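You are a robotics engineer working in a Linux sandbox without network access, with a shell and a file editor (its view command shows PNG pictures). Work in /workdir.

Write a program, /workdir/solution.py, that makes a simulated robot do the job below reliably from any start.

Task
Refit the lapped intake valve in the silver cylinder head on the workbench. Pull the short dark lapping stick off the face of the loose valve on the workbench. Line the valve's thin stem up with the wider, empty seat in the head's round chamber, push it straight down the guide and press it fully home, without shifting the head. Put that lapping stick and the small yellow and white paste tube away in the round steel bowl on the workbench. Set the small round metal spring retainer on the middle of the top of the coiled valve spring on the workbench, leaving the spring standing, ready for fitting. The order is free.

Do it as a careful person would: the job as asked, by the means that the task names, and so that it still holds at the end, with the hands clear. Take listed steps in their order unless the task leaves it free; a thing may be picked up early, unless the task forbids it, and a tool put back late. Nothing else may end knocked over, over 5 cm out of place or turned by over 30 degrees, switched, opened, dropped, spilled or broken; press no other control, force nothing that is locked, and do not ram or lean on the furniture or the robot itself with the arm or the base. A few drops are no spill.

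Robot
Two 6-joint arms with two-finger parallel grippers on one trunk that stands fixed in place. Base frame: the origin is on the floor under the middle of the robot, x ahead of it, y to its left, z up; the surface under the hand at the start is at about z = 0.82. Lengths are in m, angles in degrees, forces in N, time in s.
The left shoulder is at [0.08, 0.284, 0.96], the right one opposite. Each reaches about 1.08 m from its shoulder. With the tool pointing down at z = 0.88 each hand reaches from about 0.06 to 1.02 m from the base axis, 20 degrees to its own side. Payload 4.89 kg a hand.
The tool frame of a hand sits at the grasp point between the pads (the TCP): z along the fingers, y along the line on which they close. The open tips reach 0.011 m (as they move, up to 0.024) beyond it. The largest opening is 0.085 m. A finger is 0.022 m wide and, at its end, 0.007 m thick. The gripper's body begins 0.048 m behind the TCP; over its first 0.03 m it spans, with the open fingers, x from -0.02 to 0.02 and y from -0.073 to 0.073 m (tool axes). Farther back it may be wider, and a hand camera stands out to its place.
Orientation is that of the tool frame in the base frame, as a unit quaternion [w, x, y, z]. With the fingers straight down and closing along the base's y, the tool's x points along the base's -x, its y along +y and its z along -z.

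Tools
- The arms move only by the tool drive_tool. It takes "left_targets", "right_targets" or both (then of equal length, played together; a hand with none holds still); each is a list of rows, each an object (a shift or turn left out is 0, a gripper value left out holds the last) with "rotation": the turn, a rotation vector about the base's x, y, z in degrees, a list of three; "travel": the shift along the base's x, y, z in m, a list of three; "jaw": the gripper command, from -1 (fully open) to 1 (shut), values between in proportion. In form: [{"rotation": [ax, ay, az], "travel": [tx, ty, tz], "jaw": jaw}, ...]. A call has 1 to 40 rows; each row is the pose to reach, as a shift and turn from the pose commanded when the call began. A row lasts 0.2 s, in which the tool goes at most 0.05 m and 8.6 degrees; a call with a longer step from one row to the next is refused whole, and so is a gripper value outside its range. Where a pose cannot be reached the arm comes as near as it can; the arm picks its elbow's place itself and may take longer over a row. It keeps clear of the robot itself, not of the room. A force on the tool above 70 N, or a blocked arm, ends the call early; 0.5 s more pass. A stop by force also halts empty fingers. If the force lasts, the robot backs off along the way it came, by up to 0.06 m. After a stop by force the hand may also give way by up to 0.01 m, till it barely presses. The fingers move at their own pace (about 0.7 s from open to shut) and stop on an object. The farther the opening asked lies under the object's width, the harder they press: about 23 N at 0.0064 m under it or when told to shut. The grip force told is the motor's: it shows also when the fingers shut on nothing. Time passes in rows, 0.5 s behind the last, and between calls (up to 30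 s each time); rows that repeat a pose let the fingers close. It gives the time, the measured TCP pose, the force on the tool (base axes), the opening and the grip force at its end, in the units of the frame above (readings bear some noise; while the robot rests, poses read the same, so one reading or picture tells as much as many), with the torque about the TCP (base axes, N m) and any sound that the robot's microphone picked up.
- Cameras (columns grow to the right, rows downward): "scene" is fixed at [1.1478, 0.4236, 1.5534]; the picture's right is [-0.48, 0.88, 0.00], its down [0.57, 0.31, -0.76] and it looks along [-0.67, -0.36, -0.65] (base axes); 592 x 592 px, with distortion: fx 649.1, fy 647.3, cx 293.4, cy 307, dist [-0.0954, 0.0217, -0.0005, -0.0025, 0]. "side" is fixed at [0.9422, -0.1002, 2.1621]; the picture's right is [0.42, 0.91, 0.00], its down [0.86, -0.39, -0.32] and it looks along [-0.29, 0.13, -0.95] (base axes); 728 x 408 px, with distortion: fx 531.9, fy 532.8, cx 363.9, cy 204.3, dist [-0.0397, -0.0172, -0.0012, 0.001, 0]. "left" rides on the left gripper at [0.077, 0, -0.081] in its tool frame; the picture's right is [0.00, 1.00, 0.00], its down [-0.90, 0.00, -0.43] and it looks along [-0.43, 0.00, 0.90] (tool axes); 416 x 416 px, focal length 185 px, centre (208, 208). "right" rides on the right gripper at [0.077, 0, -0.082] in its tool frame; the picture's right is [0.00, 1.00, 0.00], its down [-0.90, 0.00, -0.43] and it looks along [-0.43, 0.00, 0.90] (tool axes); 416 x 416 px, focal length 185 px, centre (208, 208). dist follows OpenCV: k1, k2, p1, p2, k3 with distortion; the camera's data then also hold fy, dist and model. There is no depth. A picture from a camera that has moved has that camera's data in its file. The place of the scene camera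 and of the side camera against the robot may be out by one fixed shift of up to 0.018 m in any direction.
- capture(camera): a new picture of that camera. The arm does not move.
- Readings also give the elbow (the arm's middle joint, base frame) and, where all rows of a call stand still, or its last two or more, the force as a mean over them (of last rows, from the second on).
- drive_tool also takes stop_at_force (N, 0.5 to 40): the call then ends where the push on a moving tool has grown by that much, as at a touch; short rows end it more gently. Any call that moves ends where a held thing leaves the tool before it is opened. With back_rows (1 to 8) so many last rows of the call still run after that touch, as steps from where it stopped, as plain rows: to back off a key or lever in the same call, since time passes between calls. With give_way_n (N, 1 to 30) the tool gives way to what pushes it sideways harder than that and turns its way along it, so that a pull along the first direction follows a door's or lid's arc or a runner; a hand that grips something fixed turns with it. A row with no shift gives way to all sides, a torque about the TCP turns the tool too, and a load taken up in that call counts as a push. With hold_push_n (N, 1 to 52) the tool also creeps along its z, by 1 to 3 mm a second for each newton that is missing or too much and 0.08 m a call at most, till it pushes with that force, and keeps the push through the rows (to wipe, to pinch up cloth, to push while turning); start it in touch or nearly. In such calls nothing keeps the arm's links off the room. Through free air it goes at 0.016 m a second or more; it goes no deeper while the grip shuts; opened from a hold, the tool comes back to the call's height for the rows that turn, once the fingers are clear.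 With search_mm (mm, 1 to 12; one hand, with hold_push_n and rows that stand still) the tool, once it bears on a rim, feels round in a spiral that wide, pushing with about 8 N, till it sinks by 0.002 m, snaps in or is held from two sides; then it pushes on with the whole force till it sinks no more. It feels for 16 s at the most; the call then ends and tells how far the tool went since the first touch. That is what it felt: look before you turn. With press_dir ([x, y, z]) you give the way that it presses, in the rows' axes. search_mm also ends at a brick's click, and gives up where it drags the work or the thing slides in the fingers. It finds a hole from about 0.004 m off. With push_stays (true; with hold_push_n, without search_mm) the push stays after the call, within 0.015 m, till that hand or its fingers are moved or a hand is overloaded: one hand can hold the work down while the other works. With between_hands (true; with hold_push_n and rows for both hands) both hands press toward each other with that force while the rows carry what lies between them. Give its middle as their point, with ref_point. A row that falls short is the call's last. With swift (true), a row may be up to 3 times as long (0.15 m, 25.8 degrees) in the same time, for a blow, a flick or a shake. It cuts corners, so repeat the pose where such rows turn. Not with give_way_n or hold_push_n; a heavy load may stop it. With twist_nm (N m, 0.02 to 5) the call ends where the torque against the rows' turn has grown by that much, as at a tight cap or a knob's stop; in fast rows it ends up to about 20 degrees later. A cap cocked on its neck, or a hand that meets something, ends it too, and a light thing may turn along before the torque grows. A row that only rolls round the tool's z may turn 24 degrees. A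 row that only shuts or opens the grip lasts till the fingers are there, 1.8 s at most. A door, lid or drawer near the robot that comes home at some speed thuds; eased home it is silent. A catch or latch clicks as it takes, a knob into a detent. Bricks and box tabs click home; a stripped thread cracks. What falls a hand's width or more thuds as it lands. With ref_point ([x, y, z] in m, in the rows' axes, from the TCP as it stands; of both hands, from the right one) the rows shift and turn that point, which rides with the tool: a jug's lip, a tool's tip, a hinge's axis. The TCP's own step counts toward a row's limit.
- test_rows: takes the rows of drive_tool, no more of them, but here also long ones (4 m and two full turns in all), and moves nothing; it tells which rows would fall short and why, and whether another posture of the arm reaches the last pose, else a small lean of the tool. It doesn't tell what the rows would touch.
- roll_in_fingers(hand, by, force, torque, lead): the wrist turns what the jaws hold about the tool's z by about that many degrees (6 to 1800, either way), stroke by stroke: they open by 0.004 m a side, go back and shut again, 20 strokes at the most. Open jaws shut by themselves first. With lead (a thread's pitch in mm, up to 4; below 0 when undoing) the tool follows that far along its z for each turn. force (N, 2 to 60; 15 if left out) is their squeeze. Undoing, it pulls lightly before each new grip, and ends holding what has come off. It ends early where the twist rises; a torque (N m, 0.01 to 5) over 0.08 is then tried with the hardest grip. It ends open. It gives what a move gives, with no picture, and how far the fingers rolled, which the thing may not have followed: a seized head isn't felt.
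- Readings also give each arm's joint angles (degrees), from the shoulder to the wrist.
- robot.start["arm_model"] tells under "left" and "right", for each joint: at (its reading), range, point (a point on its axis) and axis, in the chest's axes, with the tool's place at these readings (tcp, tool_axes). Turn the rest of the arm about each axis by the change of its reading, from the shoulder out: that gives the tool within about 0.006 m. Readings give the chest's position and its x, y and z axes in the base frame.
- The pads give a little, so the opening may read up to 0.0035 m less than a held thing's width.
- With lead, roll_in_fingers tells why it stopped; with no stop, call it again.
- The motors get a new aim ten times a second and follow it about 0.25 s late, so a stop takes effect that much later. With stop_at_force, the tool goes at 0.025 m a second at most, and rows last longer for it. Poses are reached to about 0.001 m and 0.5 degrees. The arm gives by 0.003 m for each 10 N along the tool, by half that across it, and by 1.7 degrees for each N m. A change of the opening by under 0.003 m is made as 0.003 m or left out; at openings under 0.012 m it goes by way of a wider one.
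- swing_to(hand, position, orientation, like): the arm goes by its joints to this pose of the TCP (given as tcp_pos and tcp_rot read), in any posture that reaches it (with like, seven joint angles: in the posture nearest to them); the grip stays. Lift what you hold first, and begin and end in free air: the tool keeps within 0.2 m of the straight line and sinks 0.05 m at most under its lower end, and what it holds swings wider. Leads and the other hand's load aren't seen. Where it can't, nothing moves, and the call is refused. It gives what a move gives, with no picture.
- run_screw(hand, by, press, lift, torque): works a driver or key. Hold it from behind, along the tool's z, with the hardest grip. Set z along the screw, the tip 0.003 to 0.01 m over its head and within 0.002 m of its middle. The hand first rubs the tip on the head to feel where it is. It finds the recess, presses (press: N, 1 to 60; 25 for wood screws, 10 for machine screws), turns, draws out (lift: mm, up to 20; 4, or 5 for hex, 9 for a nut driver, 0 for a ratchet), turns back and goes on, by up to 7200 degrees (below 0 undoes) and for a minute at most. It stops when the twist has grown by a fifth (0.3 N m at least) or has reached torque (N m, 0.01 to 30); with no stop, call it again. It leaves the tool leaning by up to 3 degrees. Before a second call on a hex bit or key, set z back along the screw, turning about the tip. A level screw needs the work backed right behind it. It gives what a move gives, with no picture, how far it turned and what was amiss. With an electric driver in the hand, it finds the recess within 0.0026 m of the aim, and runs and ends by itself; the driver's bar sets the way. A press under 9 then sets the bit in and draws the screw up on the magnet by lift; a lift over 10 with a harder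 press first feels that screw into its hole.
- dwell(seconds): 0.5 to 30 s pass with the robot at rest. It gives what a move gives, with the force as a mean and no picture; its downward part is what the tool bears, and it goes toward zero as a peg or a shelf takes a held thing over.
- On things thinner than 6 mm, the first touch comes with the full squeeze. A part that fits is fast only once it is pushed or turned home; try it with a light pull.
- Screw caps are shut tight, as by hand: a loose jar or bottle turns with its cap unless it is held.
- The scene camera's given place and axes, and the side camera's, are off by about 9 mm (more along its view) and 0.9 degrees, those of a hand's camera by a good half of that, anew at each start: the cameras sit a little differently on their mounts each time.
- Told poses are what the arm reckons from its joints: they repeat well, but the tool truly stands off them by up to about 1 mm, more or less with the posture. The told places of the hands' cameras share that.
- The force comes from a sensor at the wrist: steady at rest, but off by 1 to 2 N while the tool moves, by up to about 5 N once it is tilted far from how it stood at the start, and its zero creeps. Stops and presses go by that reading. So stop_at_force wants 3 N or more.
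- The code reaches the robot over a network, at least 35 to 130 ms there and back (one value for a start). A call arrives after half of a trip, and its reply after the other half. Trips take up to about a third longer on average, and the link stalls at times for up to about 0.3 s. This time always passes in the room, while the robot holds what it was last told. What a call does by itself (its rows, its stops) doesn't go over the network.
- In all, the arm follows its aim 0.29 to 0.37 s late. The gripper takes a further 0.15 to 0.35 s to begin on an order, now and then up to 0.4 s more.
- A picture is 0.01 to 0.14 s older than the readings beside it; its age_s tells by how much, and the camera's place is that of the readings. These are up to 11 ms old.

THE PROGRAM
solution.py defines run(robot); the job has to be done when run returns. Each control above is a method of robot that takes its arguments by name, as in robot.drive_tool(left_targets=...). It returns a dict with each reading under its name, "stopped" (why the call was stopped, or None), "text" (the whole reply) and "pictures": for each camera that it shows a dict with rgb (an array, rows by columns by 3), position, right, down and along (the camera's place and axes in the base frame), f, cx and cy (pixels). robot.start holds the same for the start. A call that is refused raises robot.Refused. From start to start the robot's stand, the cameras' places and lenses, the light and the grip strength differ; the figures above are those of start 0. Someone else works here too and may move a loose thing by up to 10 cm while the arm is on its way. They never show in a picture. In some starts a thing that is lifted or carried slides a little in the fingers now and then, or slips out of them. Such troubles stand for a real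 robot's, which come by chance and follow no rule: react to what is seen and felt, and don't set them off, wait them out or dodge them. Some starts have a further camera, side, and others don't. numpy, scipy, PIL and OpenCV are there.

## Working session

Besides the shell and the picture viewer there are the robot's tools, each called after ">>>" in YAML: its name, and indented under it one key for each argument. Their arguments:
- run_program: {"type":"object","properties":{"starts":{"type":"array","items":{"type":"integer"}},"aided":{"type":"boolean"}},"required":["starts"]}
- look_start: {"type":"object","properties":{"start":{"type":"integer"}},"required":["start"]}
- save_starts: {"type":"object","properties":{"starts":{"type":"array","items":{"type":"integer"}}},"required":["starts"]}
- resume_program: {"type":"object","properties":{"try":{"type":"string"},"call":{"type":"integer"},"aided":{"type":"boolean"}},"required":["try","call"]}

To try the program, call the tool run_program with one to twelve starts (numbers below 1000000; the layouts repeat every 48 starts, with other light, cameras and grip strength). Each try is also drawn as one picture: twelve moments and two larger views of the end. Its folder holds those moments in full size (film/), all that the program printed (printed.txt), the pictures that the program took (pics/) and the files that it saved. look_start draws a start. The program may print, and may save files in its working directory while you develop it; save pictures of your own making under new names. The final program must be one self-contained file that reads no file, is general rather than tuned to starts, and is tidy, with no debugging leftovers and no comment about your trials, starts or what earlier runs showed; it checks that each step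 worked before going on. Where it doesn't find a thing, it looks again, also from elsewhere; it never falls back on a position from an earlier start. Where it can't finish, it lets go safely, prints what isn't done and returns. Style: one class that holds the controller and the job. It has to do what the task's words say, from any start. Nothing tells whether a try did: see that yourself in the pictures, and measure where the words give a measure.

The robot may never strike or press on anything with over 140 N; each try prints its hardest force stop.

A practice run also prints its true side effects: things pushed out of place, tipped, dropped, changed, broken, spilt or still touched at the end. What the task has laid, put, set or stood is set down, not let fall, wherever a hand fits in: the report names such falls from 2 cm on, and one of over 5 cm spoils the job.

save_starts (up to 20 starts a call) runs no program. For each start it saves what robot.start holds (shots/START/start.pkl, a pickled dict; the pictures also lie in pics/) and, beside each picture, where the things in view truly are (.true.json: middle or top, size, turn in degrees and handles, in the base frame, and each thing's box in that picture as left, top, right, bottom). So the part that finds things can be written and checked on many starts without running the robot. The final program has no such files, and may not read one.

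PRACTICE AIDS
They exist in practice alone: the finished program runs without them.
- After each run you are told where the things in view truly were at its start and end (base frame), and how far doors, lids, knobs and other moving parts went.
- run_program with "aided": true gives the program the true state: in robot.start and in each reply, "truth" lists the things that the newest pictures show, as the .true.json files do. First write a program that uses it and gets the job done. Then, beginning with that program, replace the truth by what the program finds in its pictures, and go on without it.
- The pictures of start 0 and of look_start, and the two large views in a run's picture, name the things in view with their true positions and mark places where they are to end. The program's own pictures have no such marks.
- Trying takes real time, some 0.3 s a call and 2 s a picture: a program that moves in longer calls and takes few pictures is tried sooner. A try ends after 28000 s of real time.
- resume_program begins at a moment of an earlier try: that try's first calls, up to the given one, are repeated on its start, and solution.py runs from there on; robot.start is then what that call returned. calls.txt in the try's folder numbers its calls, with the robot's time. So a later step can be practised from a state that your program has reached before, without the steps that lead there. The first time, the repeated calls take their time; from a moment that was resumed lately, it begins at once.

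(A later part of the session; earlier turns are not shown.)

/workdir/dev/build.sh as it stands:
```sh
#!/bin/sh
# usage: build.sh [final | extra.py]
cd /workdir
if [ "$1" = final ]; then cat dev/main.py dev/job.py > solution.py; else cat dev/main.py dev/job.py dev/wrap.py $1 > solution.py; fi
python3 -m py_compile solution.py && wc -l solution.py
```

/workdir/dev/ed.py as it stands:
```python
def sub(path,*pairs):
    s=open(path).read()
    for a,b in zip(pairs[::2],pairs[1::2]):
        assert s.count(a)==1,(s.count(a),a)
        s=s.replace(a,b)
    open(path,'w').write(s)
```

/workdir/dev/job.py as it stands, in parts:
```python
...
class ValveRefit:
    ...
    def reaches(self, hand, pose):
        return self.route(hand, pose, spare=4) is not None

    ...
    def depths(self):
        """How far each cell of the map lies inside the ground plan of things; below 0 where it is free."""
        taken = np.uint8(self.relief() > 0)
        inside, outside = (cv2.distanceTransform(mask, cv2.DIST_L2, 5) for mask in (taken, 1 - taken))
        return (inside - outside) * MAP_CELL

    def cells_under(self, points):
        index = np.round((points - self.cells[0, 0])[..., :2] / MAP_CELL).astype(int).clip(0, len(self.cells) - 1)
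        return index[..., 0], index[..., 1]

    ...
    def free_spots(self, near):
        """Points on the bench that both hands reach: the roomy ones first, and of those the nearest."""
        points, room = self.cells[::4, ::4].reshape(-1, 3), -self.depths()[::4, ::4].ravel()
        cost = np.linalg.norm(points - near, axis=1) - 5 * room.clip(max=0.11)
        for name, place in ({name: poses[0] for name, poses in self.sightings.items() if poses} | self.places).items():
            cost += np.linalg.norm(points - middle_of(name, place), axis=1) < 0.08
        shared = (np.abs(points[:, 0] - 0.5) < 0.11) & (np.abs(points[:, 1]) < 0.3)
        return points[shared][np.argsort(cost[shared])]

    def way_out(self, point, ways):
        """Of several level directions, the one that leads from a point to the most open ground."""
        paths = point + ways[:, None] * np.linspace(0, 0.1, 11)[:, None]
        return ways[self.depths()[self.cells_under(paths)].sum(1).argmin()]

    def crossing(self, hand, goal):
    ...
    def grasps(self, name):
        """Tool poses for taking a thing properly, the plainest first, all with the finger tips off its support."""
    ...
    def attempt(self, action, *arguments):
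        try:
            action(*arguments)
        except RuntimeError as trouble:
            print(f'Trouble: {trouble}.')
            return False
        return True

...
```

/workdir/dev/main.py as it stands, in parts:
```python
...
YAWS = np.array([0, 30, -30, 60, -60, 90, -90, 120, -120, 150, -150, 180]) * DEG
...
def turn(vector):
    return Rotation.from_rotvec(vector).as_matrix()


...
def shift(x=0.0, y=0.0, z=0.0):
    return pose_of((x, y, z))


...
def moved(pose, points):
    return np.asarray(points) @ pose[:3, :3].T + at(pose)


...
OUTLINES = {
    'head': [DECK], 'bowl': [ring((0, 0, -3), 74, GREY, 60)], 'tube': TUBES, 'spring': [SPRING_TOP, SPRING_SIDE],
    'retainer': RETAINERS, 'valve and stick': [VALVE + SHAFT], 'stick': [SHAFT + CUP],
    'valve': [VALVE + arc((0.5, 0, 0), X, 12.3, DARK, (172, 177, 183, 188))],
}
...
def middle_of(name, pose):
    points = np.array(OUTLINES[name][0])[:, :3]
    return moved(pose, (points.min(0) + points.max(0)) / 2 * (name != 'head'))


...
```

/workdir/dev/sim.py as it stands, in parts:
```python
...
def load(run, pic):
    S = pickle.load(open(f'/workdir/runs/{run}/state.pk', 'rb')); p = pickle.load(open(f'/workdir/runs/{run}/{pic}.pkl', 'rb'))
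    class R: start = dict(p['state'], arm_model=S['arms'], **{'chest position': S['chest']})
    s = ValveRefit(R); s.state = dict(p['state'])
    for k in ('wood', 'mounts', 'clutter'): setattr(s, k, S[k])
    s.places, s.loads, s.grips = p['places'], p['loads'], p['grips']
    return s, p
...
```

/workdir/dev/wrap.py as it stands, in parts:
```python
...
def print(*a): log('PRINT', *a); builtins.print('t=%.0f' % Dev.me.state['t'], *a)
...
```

```bash
cd /workdir && sed -n 481,1000p dev/job.py
```

```text
            self.lay_aside(hand)
        else:
            self.rise(hand, -1.5 * MM)
            self.move(hand, shift(*0.06 * way) @ self.tool(hand), pace=0.004, guard=12)
            self.places[name] = shift(*0.06 * way) @ place
            self.back_off(hand, 0.04)

    def pick_up(self, name, favourite):
        """Find a thing and take it properly, and tell with which hand."""
        opening = GRASPS[name][2] * MM
        for _ in range(3):
            if self.fallen_on_head(name):
                self.fetch_out('right', name, self.places['head'][2, 3])
            hand = self.find(name, favourite)
            if (poses := self.grasps(name)) and all(map(self.untried, poses)):
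                grasp = self.choose(hand, poses, opening)
                if self.gaps(hand, [grasp], opening)[0] > 0:
                    self.take(hand, name, grasp)
                    return hand
            self.fetch_out(hand, name)
        raise RuntimeError(f'the {name} cannot be got clear of other things')

    def set_down(self, hand, pose, leeway):
        """Lower a load toward a tool pose until it rests, no higher than leeway above it, and let go."""
        if not (self.move(hand, shift(z=0.008) @ pose, pace=0.004, guard=3)
                or self.move(hand, shift(z=-0.006) @ pose, pace=0.001, guard=3)) or self.tool(hand)[2, 3] > pose[2, 3] + leeway:
            self.rise(hand, 0.02)
            raise RuntimeError(f'the {self.loads[hand]} does not come to rest where it should')
        self.release(hand, 0.006)
        self.rise(hand, 0.03)

    def lay_aside(self, hand, near=None):
        """Lay a load on a free part of the bench."""
        height, slope = RESTS[self.loads[hand]]
        point = self.free_spots(at(self.tool(hand)) if near is None else near)[0] + height * MM * Z
        poses = [pose_of(point, turn(Z * yaw)) @ spin(Y, -(slope or 0)) @ inverse(self.grips[hand]) for yaw in YAWS + np.pi]
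        if poses[0][2, 2] > -0.5:
            poses = [upright(point + 0.055 * Z, yaw) @ spin(Y, 50) for yaw in YAWS]
        pose = self.choose(hand, poses)
        self.travel(hand, shift(z=0.03) @ pose)
        self.move(hand, shift(z=-0.03) @ pose, pace=0.003, guard=3)
        self.release(hand, 0.008)
        self.back_off(hand, 0.04)

    # ------------------------------------------------------------ tube and stick

    def in_bowl(self, name):
        """Tell whether a thing has come into the bowl, by how many square mm of its floor show new edges."""
        view = self.changes_in('bowl', TABLE + 3 * MM)
        floor = level_grid(at(self.places['bowl']), 0.05, MM, TABLE + 3 * MM)
        edges = np.linalg.norm(sample(view['edges'][0], 2 * project(view, floor) + 0.5), axis=2)
        if arrived := edges[np.linalg.norm(floor - floor.mean((0, 1)), axis=2) < 0.05].sum() > 400:
            self.keep_view('bowl')
            del self.places[name]
        return arrived

    def put_away(self, name):
        """Lay the tube or the stick on the bowl's floor, side by side."""
        hand = self.holder(name)
        if hand is None:
            if name in self.places and apart(self.places[name], self.known('bowl')) < 0.12 and self.in_bowl(name):
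                return
            hand = self.pick_up(name, 'right')
        for _ in range(3):
            middle, (height, slope) = at(self.known('bowl')) * (1, 1, 0), RESTS[name]
            berth = (pose_along(middle, middle - self.arms[hand]['point'][0], Z)
                     @ shift(0, -0.021 if name == 'stick' else 0.01, TABLE + (height + 3) * MM))
            rest = spin(Y, -slope) @ shift(*-middle_of(name, np.eye(4))) @ inverse(self.grips[hand])
            poses = [berth @ spin(Y, -lean) @ spin(Z, yaw) @ rest for lean in range(0, 35, 4) for yaw in (180, 0)]
            pose = self.choose(hand, [pose for pose in poses if self.reaches(hand, shift(z=0.075) @ pose)] or poses)
            self.travel(hand, shift(z=0.075) @ pose)
            if self.still_there(hand, 'bowl', 0.008) is not None:
                self.set_down(hand, pose, 0.03)
                if self.in_bowl(name):
                    return
                break
            self.find('bowl', hand)
        raise RuntimeError(f'the {name} is not seen in the bowl')

    # ------------------------------------------------------------ the valve

    def hold_by_stem(self, name):
        """Get the valve into the left hand with its tip toward the camera, if need be by way of the bench."""
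        for _ in range(3):
            if self.holder(name) is None:
                self.pick_up(name, 'left')
            if self.holder(name) == 'left' and self.grips['left'][0, 0] > 0.98:
                return
            self.lay_aside(self.holder(name))
        raise RuntimeError('the left hand cannot get a good hold of the valve')

    def meeting(self, near):
        """Poses of the valve at which both hands, leaning apart, have room: for the pull and the hand-over."""
        for point, yaw in itertools.product(self.free_spots(near)[:40], (155, 170, 140)):
            pull = pose_of(point + 0.033 * Z, turn(Z * yaw * DEG)) @ spin(X, 45)
            hand_over = shift(z=0.025) @ pull @ spin(Z, -90)
            needs = {'left': [pull @ ON_STEM, hand_over @ ON_STEM],
                     'right': [pull @ ON_STICK, pull @ shift(-0.05) @ ON_STICK]
                     + [hand_over @ ON_RIM @ spin(Z, roll) for roll in (0, 60, -60, -90)]}
            if all(self.gaps(hand, poses, 0.04).min() > 0.01 and all(self.reaches(hand, pose) for pose in poses)
                   for hand, poses in needs.items()):
                return pull, hand_over
        raise RuntimeError('there is no room for both hands')

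    def approach(self, hand, pose, opening):
        """Come to a pose near the other hand, from its own side and along the fingers."""
        self.park(hand)
        self.travel(hand, pose @ shift(z=-0.08), opening)
        self.move(hand, pose)

    def valve_in_left_hand(self, sights, spread):
        """The valve's pose as the views show it. If they don't, it is laid down, to be taken afresh."""
        pose, score = fit(sights, self.carried('left'), spread)
        if score < 0.4:
            self.park('right')
            self.lay_aside('left')
            raise RuntimeError('the valve has shifted in the left hand')
        self.grips['left'] = inverse(self.tool('left')) @ pose
        return pose

    def pull_stick_off(self, name):
        if not self.stuck_together:
            return
        self.hold_by_stem(name)
        pull = self.meeting(at(self.carried('left')))[0]
        self.travel('left', pull @ inverse(self.grips['left']))
        self.approach('right', pull @ ON_STICK @ shift(z=-0.035), 0.025)
        valve = self.valve_in_left_hand([(between_fingers(self.look('right')), VALVE + SHAFT)], (4, 0, 3, 0, 6, 0))
        if self.move('right', valve @ ON_STICK, pace=0.005, guard=8):
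            raise RuntimeError('the right hand cannot get at the stick')
        self.grip('right', 'stick', valve @ spin(X, -90), 0.006, 0.013)
        try:
            self.move('right', valve @ shift(-0.05) @ ON_STICK, pace=0.005)
        except RuntimeError:
            if self.stuck_together and self.loads == {'right': 'stick'}:
                self.loads['right'] = name
            raise
        self.note_parting()
        self.move('right', upright(at(valve @ shift(-0.09)) + 0.03 * Z, yaw_and_lean(valve @ ON_STEM)[0]), pace=0.015)

    def hand_over(self):
        """Pass the valve from the left hand to the right, which takes it by the rim."""
        self.hold_by_stem('valve')
        place = self.meeting(at(self.carried('left')))[1]
        self.park('right')
        self.travel('left', place @ inverse(self.grips['left']))
        sights = [(between_fingers(self.look('left')), STEM_END)]
        before = place @ ON_RIM @ shift(z=-0.042)
        self.approach('right', before @ spin(Z, -60), 0.04)
        sights.append((between_fingers(self.look('right')), FACE))
        self.move('right', before)
        sights.append((between_fingers(self.look('right')), FACE))
        valve = self.valve_in_left_hand(sights, (3, 1, 3, 0, 5, 1))
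        if self.move('right', valve @ ON_RIM, pace=0.005, guard=8):
            raise RuntimeError('the right hand cannot get at the valve')
        self.grip('right', 'valve', valve, 0.021, 0.027)
        del self.loads['left']
        self.set_jaws('left', 0.03)
        self.back_off('left', 0.04)

    def measure_stem(self):
        """Find where the stem is in the right hand, by rolling it in front of the left camera.

        Each view gives its offset to one side; what the views have in common is the camera's own error.
        """
        start, sides, offsets, depths = self.tool('right'), [], [], []
        for roll in (0, 60, -90):
            self.move('right', start @ spin(Z, roll))
            view, tool, valve = self.look('left'), self.tool('right'), self.carried('right')
            facing = pose_along(at(valve), valve[:3, 0], at(view['pose']) - at(valve))
            pose, score = fit([(view, STEM)], facing, (3, 2, 0, 0, 0, 4))
            if score < 0.35:
                raise RuntimeError('the stem is not seen in the right hand')
            side, ends = tool[:3, :3].T @ facing[:3, 1], moved(inverse(tool) @ pose, [(0, 0, 0), TIP])
            sides.append([*side[:2], 1])
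            offsets.append(ends[:, :2] @ side[:2])
            depths.append(ends[:, 2])
        face, tip = np.c_[np.linalg.solve(sides, offsets)[:2].T, np.median(depths, 0)]
        self.grips['right'] = pose_along(face, tip - face, X)
        self.back_off('left', 0.05)
        self.park('left')

    def with_tip_at(self, point):
        """The pose of the right hand in which the valve hangs straight down with its tip at a point."""
        return pose_along(point, -Z, -X) @ shift(*-TIP) @ inverse(self.grips['right'])

    def feel_for_guide(self, mouth):
        """Dab at the floor of the port, each time where the guide is now likeliest, until the tip sinks in."""
        cells = level_grid(mouth, 5 * MM, 0.2 * MM, mouth[2])
        belief = np.exp(-np.linalg.norm(cells - mouth, axis=2) / (0.7 * MM))
        for _ in range(20):
            aim = cells[np.unravel_index(blur(belief, 3).argmax(), belief.shape)]
            self.move('right', self.with_tip_at(aim + 5 * MM * Z), pace=0.01)
            self.move('right', self.with_tip_at(aim - 7 * MM * Z), pace=0.001, guard=4)
            tip = moved(self.carried('right'), TIP)
            if tip[2] < mouth[2] - 4 * MM:
                return True
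            belief *= 1 - 0.95 * np.exp(-(np.linalg.norm((cells - tip)[..., :2], axis=2) / MM) ** 4)
            self.rise('right', 3 * MM)
        return False

    def insert(self):
        """Push the stem straight down the guide until the fingers meet the deck, and let the valve go."""
        for _ in range(3):
            guide = at(self.known('head'))
            self.travel('right', self.with_tip_at(guide + 0.015 * Z))
            if (head := self.still_there('right', 'head', 0.003)) is not None:
                break
            self.find('head', 'right')
        else:
            raise RuntimeError('the head does not stay in its place')
        guide = (guide + at(head)) / 2
        if self.feel_for_guide(guide - GUIDE_DEPTH * Z):
            depth = self.carried('right')[2, 3] - guide[2] - 0.002
            self.move('right', shift(z=-depth) @ self.tool('right'), pace=0.002, guard=8)
        if self.carried('right')[2, 3] > guide[2] + 0.012:
            self.move('right', self.with_tip_at(guide + 0.015 * Z), pace=0.01)
            raise RuntimeError('the stem does not go down the guide')
        self.rise('right', MM)
        self.release('right', 0.01)
        self.rise('right', 0.02)

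    def seated(self):
        self.find('head', 'right')
        return fit([(self.view, SEATED)], self.places['head'], (0.5, 0.5, 0, 0, 0, 0))[1] > 0.6

    def press_home(self):
        """Press on the valve's face with shut fingers, and tell whether it is down on its seat."""
        home = self.places['head'] @ shift(z=finger_reach(0) - SEAT_DEPTH)
        home = self.choose('right', [home @ spin(Y, 180), home @ spin(X, 180)], 0)
        self.travel('right', shift(z=0.03) @ home, 0)
        self.set_jaws('right', 0)
        pressed = self.move('right', shift(z=-0.012) @ home, pace=0.002, guard=18)
        height = self.tool('right')[2, 3] - home[2, 3]
        self.rise('right', 0.035)
        return pressed and height < 0.002

    def fit_valve(self, name):
        if self.holder(name) or not self.seated():
            if self.holder(name) == 'right' and self.grips['right'][2, 0] > 0.8:
                place = self.meeting(at(self.carried('right')))[1]
                self.travel('right', place @ ON_RIM)
                self.approach('left', place @ ON_STEM @ shift(z=-0.04), 0.03)
            else:
                self.hand_over()
            self.measure_stem()
            self.insert()
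        if not (self.press_home() and self.seated()):
            raise RuntimeError('the valve is not home')

    # ------------------------------------------------------------ the retainer

    def retainer_on_spring(self, hand):
        """The retainer's pose if it lies on the spring; else None."""
        spring = self.known('spring')
        place = self.inspect(hand, 'retainer', spring, spring[2, 3])
        return place if place is not None and apart(place, spring) < 0.01 else None

    def turn_over(self, hand):
        """Tip the retainer onto its flange: take it with the hand leaning one way and let go leaning the other."""
        self.lay_aside(hand, np.array([0.3, 0.1 * SIDES[hand], TABLE]))
        hand = self.find('retainer', hand)
        place, corner = self.places['retainer'], shift(0.011, 0, finger_reach(0.02))
        over = spin(Y, 72) @ shift(0.011, 0, -finger_reach(0.02))
        end = self.choose(hand, [upright(at(place), yaw) @ over for yaw in np.multiply((90, -90, 60, -60, 30, -30), DEG)], 0.03)
        start = shift(z=-MM) @ end @ inverse(over) @ spin(Y, -46) @ inverse(corner)
        self.travel(hand, shift(z=0.03) @ start, 0.034)
        if self.move(hand, start, pace=0.002, guard=3):
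            self.rise(hand, MM)
        self.grip(hand, 'retainer', place, 0.016, 0.023)
        self.travel(hand, shift(z=0.015) @ end)
        self.move(hand, end, pace=0.002, guard=3)
        self.release(hand, 0.014)
        self.rise(hand, 0.04)

    def set_retainer(self, name):
        hand = self.holder(name) or 'left'
        for _ in range(6):
            if hand not in self.loads:
                if (place := self.retainer_on_spring(hand)) is None:
                    self.find('spring', hand)
                    hand = self.pick_up(name, hand)
                elif apart(place, self.places['spring']) < 1.5 * MM:
                    return
                else:
                    self.places[name] = place
                    self.take(hand, name, self.choose(hand, self.grasps(name)))
            if self.width(hand) > 0.016:
                self.turn_over(hand)
                continue
            top = at(self.places['spring']) + RESTS[name][0] * MM * Z
            pose = self.choose(hand, [pose_of(top, turn(Z * yaw)) @ inverse(self.grips[hand]) for yaw in YAWS])
            self.travel(hand, shift(z=0.018) @ pose @ shift(-0.025))
            if self.still_there(hand, 'spring', 0.003) is None:
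                self.find('spring', hand)
            else:
                self.move(hand, shift(z=0.016) @ pose, pace=0.015)
                self.set_down(hand, pose, 0.008)
        raise RuntimeError('the retainer is not on the middle of the spring')

    # ------------------------------------------------------------ the whole job

    def get_ready(self):
        """Set up the cameras, look the bench over and find what the hands must keep clear of."""
        for hand in SIDES:
            self.calibrate(hand)
            self.park(hand)
        sightings = {name: [] for name in OUTLINES if name not in ('valve', 'stick')}
        for view in self.sweep(np.array([0.36, -0.33, TABLE])):
            for name in sightings:
                sightings[name] += spot_all(view, name)
        self.sightings = {name: likely(name, sightings[name]) for name in sightings}
        for name, hand in (('head', 'right'), ('bowl', 'right'), ('spring', 'left')):
            self.attempt(self.find, name, hand)

    def clear_hands(self, keep=()):
        """Lay down all loads but those to keep, and take the empty hands out of the way."""
        for hand in SIDES:
            if hand not in self.loads and self.tool(hand)[2, 3] < TABLE + 0.15:
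                self.attempt(self.back_off, hand, 0.04)
            self.park(hand)
        for hand, name in list(self.loads.items()):
            if name not in keep:
                self.lay_aside(hand)
                self.park(hand)

    def attempt(self, action, *arguments):
        try:
            action(*arguments)
        except RuntimeError as trouble:
            print(f'Trouble: {trouble}.')
            return False
        return True

    def run(self):
        steps = {'tube': (self.put_away, 'the paste tube is not in the bowl'),
                 'valve and stick': (self.pull_stick_off, 'the stick is not off the valve'),
                 'stick': (self.put_away, 'the stick is not in the bowl'),
                 'valve': (self.fit_valve, 'the valve is not home in the head'),
                 'retainer': (self.set_retainer, 'the retainer is not on the spring')}
        tries = dict.fromkeys(steps, TRIES if any(self.attempt(self.get_ready) for _ in range(2)) else 0)
        while due := [name for name in steps if tries[name] and not (self.stuck_together and name in ('stick', 'valve'))]:
            name = min(due, key=lambda name: self.holder(name) is None)
            tries[name] -= 1
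            if self.attempt(steps[name][0], name):
                del steps[name]
            else:
                self.attempt(self.clear_hands, [name for name in due if tries[name]])
        any(self.attempt(self.clear_hands) for _ in range(3))
        print('Not done: ' + '; '.join(text for _, text in steps.values()) + '.' if steps else 'All is done.')


def run(robot):
    ValveRefit(robot).run()
```

```bash
cd /workdir && cat dev/inj.py dev/inj.sh dev/wrap.py dev/lg.sh dev/sim.py; ls; ls runs 2>/dev/null | tail -15
```

```text
# ---- practice only: let things go on purpose to exercise the recovery
import os
RNG = np.random.default_rng(int.from_bytes(os.urandom(4), 'little'))
SCEN = RNG.choice(SCENARIOS)
WHAT = SCEN.split('_')[0]
builtins.print('scenario', SCEN); log('scenario', SCEN)
_follow = Dev.follow
Dev.left_to_drop = 3
def stack(): 
    out = []; f = sys._getframe(1)
    while f: out.append(f.f_code.co_name); f = f.f_back
    return out
def where(s, hand, poses):
    name = s.loads.get(hand); st = stack()
    if name != WHAT or not s.left_to_drop or poses is None: return None
    mid = np.array([middle_of(name, p @ s.grips[hand]) for p in poses])
    if SCEN.endswith('_bowl') and 'put_away' in st:
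        d = np.linalg.norm((mid - at(s.places['bowl']))[:, :2], axis=1); k = np.where(d < RNG.uniform(0.08, 0.11))[0]
        return k[0] if len(k) else None
    if SCEN in ('stick_lane', 'retainer_flip') and ('put_away' in st or 'set_retainer' in st) and 'turn_over' not in st and 'fetch_out' not in st and np.linalg.norm((mid[0] - mid[-1])[:2]) > 0.03: return 1
    if SCEN == 'valve_way' and 'insert' in st and np.linalg.norm((mid[0] - mid[-1])[:2]) > 0.04: return RNG.integers(len(poses) // 4, len(poses))
    if SCEN == 'valve_port' and 'feel_for_guide' in st and len(poses) > 2: return RNG.integers(0, len(poses) - 1)
    if SCEN == 'retainer_way' and 'set_retainer' in st and np.linalg.norm((mid[0] - mid[-1])[:2]) > 0.02: return RNG.integers(len(poses) // 3, len(poses))
def follow(s, hand, poses, opening=None, guard=None):
    k = where(s, hand, poses)
    if k is None: return _follow(s, hand, poses, opening, guard)
    s.left_to_drop -= 1
    _follow(s, hand, poses[:k + 1], opening, guard)
    if SCEN == 'valve_port': _follow(s, hand, [shift(*RNG.normal(size=2) * 0.003) @ s.tool(hand)])
    n, s.left_to_drop = s.left_to_drop, 0
    if SCEN == 'stick_lane':
        b = at(s.places['bowl']); p = np.array([RNG.uniform(0.69, 0.73), b[1] + RNG.uniform(0.02, 0.065), TABLE + 0.1])
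        y0 = yaw_and_lean(s.tool(hand))[0]
        s.travel(hand, upright(p, y0 + RNG.uniform(-0.7, 0.7)))
    if SCEN == 'retainer_flip':
        s.travel(hand, s.choose(hand, [upright((0.42, 0.12, TABLE + 0.07), y * DEG) @ spin(Y, 75) for y in (-90, 90, 0, 60)]))
    s.left_to_drop = n
    log('INJECT', ps(s.carried(hand)))
    name = s.loads.pop(hand); s.places[name] = s.carried(hand); T = s.tool(hand)
    s.set_jaws(hand, s.width(hand) + 0.02)
    raise RuntimeError('injected drop of the ' + name)
Dev.follow = follow
NEED = {'tube': ['tube'], 'stick': ['valve and stick', 'stick'], 'valve': ['valve and stick', 'stick', 'valve'], 'retainer': ['retainer']}[WHAT]
def only(fn):
    f = getattr(Dev, fn)
    setattr(Dev, fn, lambda s, name: f(s, name) if name in NEED else s.__setattr__('stuck_together', s.stuck_together and name != 'valve and stick'))
for _n in ('put_away', 'pull_stick_off', 'fit_valve', 'set_retainer'): only(_n)
TRIES = 8
_sweep = Dev.sweep
Dev.sweep = lambda s, near: itertools.islice(_sweep(s, near), 4 if s.places else None)
#!/bin/sh
cd /workdir; (echo "SCENARIOS = '$*'.split()"; cat dev/inj.py) > /tmp/inj_extra.py; dev/build.sh /tmp/inj_extra.py; date


# ======================= development wrapper =======================
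import pickle, builtins, traceback, sys, time
np.set_printoptions(precision=1, suppress=True, linewidth=200)
_log = open('log.txt', 'w')
def log(*a): _log.write(' '.join(str(x) for x in a) + '\n'); _log.flush()
def print(*a): log('PRINT', *a); builtins.print('t=%.0f' % Dev.me.state['t'], *a)
def mm(p): return np.asarray(p) * 1e3
def ps(p): return '%s yaw %.0f' % (mm(at(p)), np.arctan2(p[1, 0], p[0, 0]) / DEG)
_fit, _spot = fit, spot
def fit(sights, pose, spread):
    p, s = _fit(sights, pose, spread); who = sys._getframe(1).f_code.co_name
    if who != 'spot':
        d = inverse(pose) @ p; log('      fit', who, '%.2f' % s, 'd', mm(at(d)), 'rot', Rotation.from_matrix(d[:3, :3]).as_rotvec() / DEG)
    return p, s
def spot(view, name, *a):
    r = _spot(view, name, *a)
    if r and r[0][1] > 0.5 or a[1] < 0.1: log('      spot', name, view.get('n'), ' | '.join('%.2f %s' % (s, ps(p)) for p, s in r[:2] if s > 0.25))
    return r
class Dev(ValveRefit):
    def __init__(s, robot):
        Dev.me = s; s.n = 0; s.T = {}; s.calls = 0
        super().__init__(robot)
    def call(s, control, **k):
        s.calls += 1
        try: return super().call(control, **k)
        finally:
            ex = [l for l in s.state['text'].split('\n') if not l.startswith(('t:', 'left_', 'right_', 'chest', 'taken', 'left joints', 'right joints'))]
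            if ex: log('      TEXT', [e[:110] for e in ex])
    def follow(s, hand, poses, opening=None, guard=None):
        r = super().follow(hand, poses, opening, guard); T = s.tool(hand); y, l = yaw_and_lean(T)
        who = [sys._getframe(i).f_code.co_name for i in range(1, 6)]; who = [w for w in who if w not in ('move', 'follow', '<genexpr>', 'traced')][:2]
        log('   #%d t=%.0f %s %s yaw %.0f lean %.0f e %s F %s w %.1f %s %s' % (s.calls, s.state['t'], hand[0].upper(), mm(at(T)), y / DEG, np.linalg.norm(l) / DEG, mm(at(T) - at(poses[-1])), s.state[hand + '_wrist_force'], s.width(hand) * 1e3, 'TOUCH' if r else '', '<'.join(who)))
        return r
    def set_jaws(s, hand, o):
        w = super().set_jaws(hand, o); log('   #%d jaws %s %.1f -> %.1f F %s' % (s.calls, hand, o * 1e3, w * 1e3, s.state[hand + '_wrist_force'])); return w
    def picture(s, hand):
        s.call('dwell', seconds=0.5); s.calls += 1
        r = s.robot.capture(camera=hand); pic = r['pictures'][hand]; s.n += 1
        for t in r.get('truth', []):
            o = s.T.get(t['name'])
            if o and 'centre' in t and np.abs(np.array(o['centre']) - t['centre']).max() > 0.0015 and t['name'] != 'tube cap': log('      MOVED', t['name'], o['centre'], '->', t['centre'], t.get('yaw'), t.get('tilt'))
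            s.T[t['name']] = t
        d = dict(pic, state={k: v for k, v in s.state.items() if k not in ('pictures', 'arm_model', 'truth')}, truth=dict(s.T), cam=hand, places=dict(s.places), loads=dict(s.loads), grips=dict(s.grips))
        if hand in s.mounts: d.update(wood=s.wood[hand], mount=s.mounts[hand])
        pickle.dump(d, open('%03d.pkl' % s.n, 'wb')); log('      pic %03d' % s.n, hand)
        pickle.dump({k: getattr(s, k) for k in ('arms', 'chest', 'wood', 'mounts', 'clutter', 'places', 'loads', 'grips', 'stuck_together')}, open('state.pk', 'wb'))
        return pic
    def look(s, hand):
        v = super().look(hand); v['n'] = s.n; return v
def traced(name):
    f = getattr(ValveRefit, name)
    def g(s, *a):
        log(name, *[x for x in a if isinstance(x, str)]); r = f(s, *a)
        if name == 'find': log('   found', a[0], ps(s.places[a[0]]))
        if name == 'calibrate': log('   mount', mm(s.mounts[a[0]][:3]), s.mounts[a[0]][3:] / DEG)
        if name == 'measure_stem': log('   face', mm(at(s.grips['right'])), 'tip', mm(moved(s.grips['right'], TIP)))
        if name == 'meeting': log('   at', ps(r[0]))
        if name in ('fallen_on_head', 'in_bowl', 'seated', 'press_home'): log('   ->', r)
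        return r
    setattr(Dev, name, g)
for _n in 'calibrate find take set_down lay_aside in_bowl put_away meeting pull_stick_off hand_over measure_stem insert seated press_home fit_valve set_retainer clear_hands turn_over fetch_out pick_up fallen_on_head'.split():
    if hasattr(ValveRefit, _n): traced(_n)
def run(robot):
    t = time.process_time()
    try: Dev(robot).run()
    except Exception: print(traceback.format_exc()[-700:])
    import resource; log('cpu', time.process_time() - t, 'MB', resource.getrusage(0).ru_maxrss / 1e3)
#!/bin/sh
# lg.sh run from-pattern nth lines
awk -v p="$2" -v n="$3" '$0 ~ p {c++} c>=n' /workdir/runs/$1/log.txt | grep -v "TEXT \['stopped in row [0-9]* ([a-z]* hand): the force on the tool ch\|<park\|^find \|^pick_up\|^fallen_on\|^clear_hands\|      pic " | sed 's/ e \[[^]]*\]//; s/  */ /g' | cut -c1-150 | head -$4
# offline stand-in: the program's planning with a state taken from a saved picture
import pickle, numpy as np
exec(open('/workdir/dev/main.py').read()); exec(open('/workdir/dev/job.py').read())
np.set_printoptions(precision=1, suppress=True, linewidth=200)
def load(run, pic):
    S = pickle.load(open(f'/workdir/runs/{run}/state.pk', 'rb')); p = pickle.load(open(f'/workdir/runs/{run}/{pic}.pkl', 'rb'))
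    class R: start = dict(p['state'], arm_model=S['arms'], **{'chest position': S['chest']})
    s = ValveRefit(R); s.state = dict(p['state'])
    for k in ('wood', 'mounts', 'clutter'): setattr(s, k, S[k])
    s.places, s.loads, s.grips = p['places'], p['loads'], p['grips']
    return s, p
def put(s, hand, pose, via=None):
    j = s.state[hand + '_joint angles']
    for q in s.route(hand, pose): j = s.joints_for(hand, q, j, 0.5)
    s.state[hand + '_joint angles'] = j; s.state[hand + '_tcp_pos'] = at(pose); s.state[hand + '_tcp_rot'] = np.roll(Rotation.from_matrix(pose[:3, :3]).as_quat(), 1)
    return j
__pycache__
dev
pics
runs
shots
solution.py
start0
summ.py
015_start32
015_start33
015_start34
015_start35
015_start36
016_start20
016_start21
016_start22
016_start23
016_start24
016_start25
016_start26
016_start27
016_start28
016_start29
```

```bash
cd /workdir && cat runs/016_start27/printed.txt | tail -30; grep -n "INJECT\|PRINT\|MOVED\|^fetch_out\|^lay_aside\|found" runs/016_start27/log.txt | cut -c1-170 | head -80; python3 - <<'E'
import pickle
S=pickle.load(open('runs/016_start27/state.pk','rb')); print({k:v[:3,3].round(3) for k,v in S['places'].items()})
E
grep -n "spot valve and stick" runs/016_start27/log.txt | head; grep -n "^turn_over" runs/016_start21/log.txt
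```

```text
scenario tube_bowl
t=247 Trouble: injected drop of the tube.
t=294 Trouble: injected drop of the tube.
t=334 Trouble: a place is out of the right hand's reach.
t=334 Trouble: a place is out of the right hand's reach.
t=334 Trouble: a place is out of the right hand's reach.
t=334 Trouble: a place is out of the right hand's reach.
t=334 Trouble: a place is out of the right hand's reach.
t=334 Trouble: a place is out of the right hand's reach.
t=368 Not done: the paste tube is not in the bowl.
68:   found head [623.  -57.5 910. ] yaw 15
73:   found bowl [829.1  60.1 880. ] yaw 0
79:   found spring [550.6 279.7 856. ] yaw 0
90:   found tube [ 529.9 -219.6  830. ] yaw 180
102:INJECT [819.  -28.6 904.3] yaw -154
104:PRINT Trouble: injected drop of the tube.
113:      MOVED valve paste tube [0.529, -0.22, 0.829] -> [0.901, -0.089, 0.823] -170.0 72
116:   found bowl [829.1  59.7 880. ] yaw 0
131:   found tube [902.8 -88.  830. ] yaw -171
141:INJECT [868.7 -14.9 903.1] yaw -160
143:PRINT Trouble: injected drop of the tube.
151:      MOVED valve paste tube [0.901, -0.089, 0.823] -> [0.946, -0.072, 0.829] -31.0 87
154:   found bowl [829.3  60.5 880. ] yaw 0
166:   found tube [945.6 -71.3 830. ] yaw 139
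175:PRINT Trouble: a place is out of the right hand's reach.
178:PRINT Trouble: a place is out of the right hand's reach.
181:PRINT Trouble: a place is out of the right hand's reach.
184:PRINT Trouble: a place is out of the right hand's reach.
187:PRINT Trouble: a place is out of the right hand's reach.
190:PRINT Trouble: a place is out of the right hand's reach.
192:lay_aside right
203:PRINT Not done: the paste tube is not in the bowl.
{'head': array([ 0.623, -0.058,  0.91 ]), 'bowl': array([0.829, 0.06 , 0.88 ]), 'spring': array([0.551, 0.28 , 0.856]), 'tube': array([ 0.946, -0.071,  0.83 ])}
36:      spot valve and stick 12 0.82 [615.3  89.7 832.2] yaw 159 | 0.29 [510.3  29.4 832.4] yaw -89
51:      spot valve and stick 16 0.89 [616.3  87.8 832.3] yaw 159 | 0.32 [670.9  67.  832.5] yaw -21
190:turn_over left
243:turn_over left
336:turn_over left
438:turn_over left
```

```bash
cd /workdir && cp dev/job.py dev/job_v3.py && cp dev/main.py dev/main_v3.py && cd dev && python3 - <<'E'
from ed import sub
sub('job.py',
"""            cost += np.linalg.norm(points - middle_of(name, place), axis=1) < 0.08
""",
"""            edges = moved(place, np.array(OUTLINES[name][0])[:, :3])
            cost += np.linalg.norm(points[:, None] - edges, axis=2).min(1) < 0.075
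""",
'''        """Of several level directions, the one that leads from a point to the most open ground."""
        paths = point + ways[:, None] * np.linspace(0, 0.1, 11)[:, None]
        return ways[self.depths()[self.cells_under(paths)].sum(1).argmin()]
''',
'''        """Of several level directions, the one that leads from a point to open ground, and not too far off."""
        paths = point + ways[:, None] * np.linspace(0, 0.1, 11)[:, None]
        remote = (np.linalg.norm(paths[..., :2], axis=2) - 0.82).clip(0)
        return ways[(self.depths()[self.cells_under(paths)] + 1.5 * remote).sum(1).argmin()]
''',
"""            if (poses := self.grasps(name)) and all(map(self.untried, poses)):
""",
"""            poses = [pose for pose in self.grasps(name) if self.reaches(hand, pose)]
            if poses and all(map(self.untried, poses)):
""",
"""            tries[name] -= 1
            if self.attempt(steps[name][0], name):
                del steps[name]
            else:
                self.attempt(self.clear_hands, [name for name in due if tries[name]])
""",
"""            tries[name] -= 1
            began = self.state['t']
            if self.attempt(steps[name][0], name):
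                del steps[name]
            else:
                stalled = self.state['t'] == began
                self.attempt(self.clear_hands, [name for name in due if tries[name] and not stalled])
""")
E
cd .. && python3 - <<'E'
import time
exec(open('dev/sim.py').read())
import glob
s,p=load('016_start27',sorted(glob.glob('runs/016_start27/0*.pkl'))[-1][-7:-4])
print(p['state']['right_tcp_pos'], s.loads, {k:v[:3,3] for k,v in s.places.items()})
t=time.time(); g=s.grasps('tube'); r=[s.reaches('right',q) for q in g]; print(len(g),sum(r),time.time()-t)
s.places['retainer']=shift(0.43,0.24,0.822)
t=time.time(); g=s.grasps('retainer'); r=[s.reaches('left',q) for q in g]; print(len(g),sum(r),time.time()-t)
ways=turn(np.outer(YAWS,Z))@X
for pt in [(0.87,-0.03),(0.9,-0.09),(0.95,-0.12),(0.92,0.06),(0.72,0.1),(0.72,0.0)]:
    print(pt, s.way_out(np.array([*pt,0.83]),ways))
E
```

```text
[0.9204, -0.0495, 0.8789] {} {'head': array([ 0.6, -0.1,  0.9]), 'bowl': array([0.8, 0.1, 0.9]), 'spring': array([0.6, 0.3, 0.9]), 'tube': array([ 0.9, -0.1,  0.8])}
10 2 0.5886621475219727
36 33 1.9346628189086914
(0.87, -0.03) [-0.9 -0.5  0. ]
(0.9, -0.09) [-0.9 -0.5  0. ]
(0.95, -0.12) [-1.  0.  0.]
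(0.92, 0.06) [-1.  0.  0.]
(0.72, 0.1) [-1.  0.  0.]
(0.72, 0.0) [ 0.5 -0.9  0. ]
```

```bash
cd /workdir/dev && python3 - <<'E'
from ed import sub
sub('job.py',
'''        remote = (np.linalg.norm(paths[..., :2], axis=2) - 0.82).clip(0)
        return ways[(self.depths()[self.cells_under(paths)] + 1.5 * remote).sum(1).argmin()]
''',
'''        depths, remote = self.depths()[self.cells_under(paths)], np.linalg.norm(paths[..., :2], axis=2) - 0.82
        return ways[(depths + 5 * (depths + 0.015).clip(0) + remote.clip(0)).sum(1).argmin()]
''',
"""            poses = [pose for pose in self.grasps(name) if self.reaches(hand, pose)]
            if poses and all(map(self.untried, poses)):
""",
"""            poses = self.grasps(name)
            if all(map(self.untried, poses)) and any(self.reaches(hand, pose) for pose in poses):
""")
E
cd .. && python3 - <<'E'
import time
exec(open('dev/sim.py').read())
import glob
s,p=load('016_start27',sorted(glob.glob('runs/016_start27/0*.pkl'))[-1][-7:-4])
ways=turn(np.outer(YAWS,Z))@X
for pt in [(0.87,-0.03),(0.9,-0.09),(0.95,-0.12),(0.92,0.06),(0.72,0.1),(0.72,0.0),(0.77,0.13),(0.74,0.05),(0.83,-0.02)]:
    print(pt, s.way_out(np.array([*pt,0.83]),ways))
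E
dev/build.sh
```

```text
(0.87, -0.03) [-0.5 -0.9  0. ]
(0.9, -0.09) [-0.9 -0.5  0. ]
(0.95, -0.12) [-1.  0.  0.]
(0.92, 0.06) [ 0. -1.  0.]
(0.72, 0.1) [-1.  0.  0.]
(0.72, 0.0) [ 0.5 -0.9  0. ]
(0.77, 0.13) [-1.  0.  0.]
(0.74, 0.05) [-0.9  0.5  0. ]
(0.83, -0.02) [-0.5 -0.9  0. ]
1345 solution.py
```

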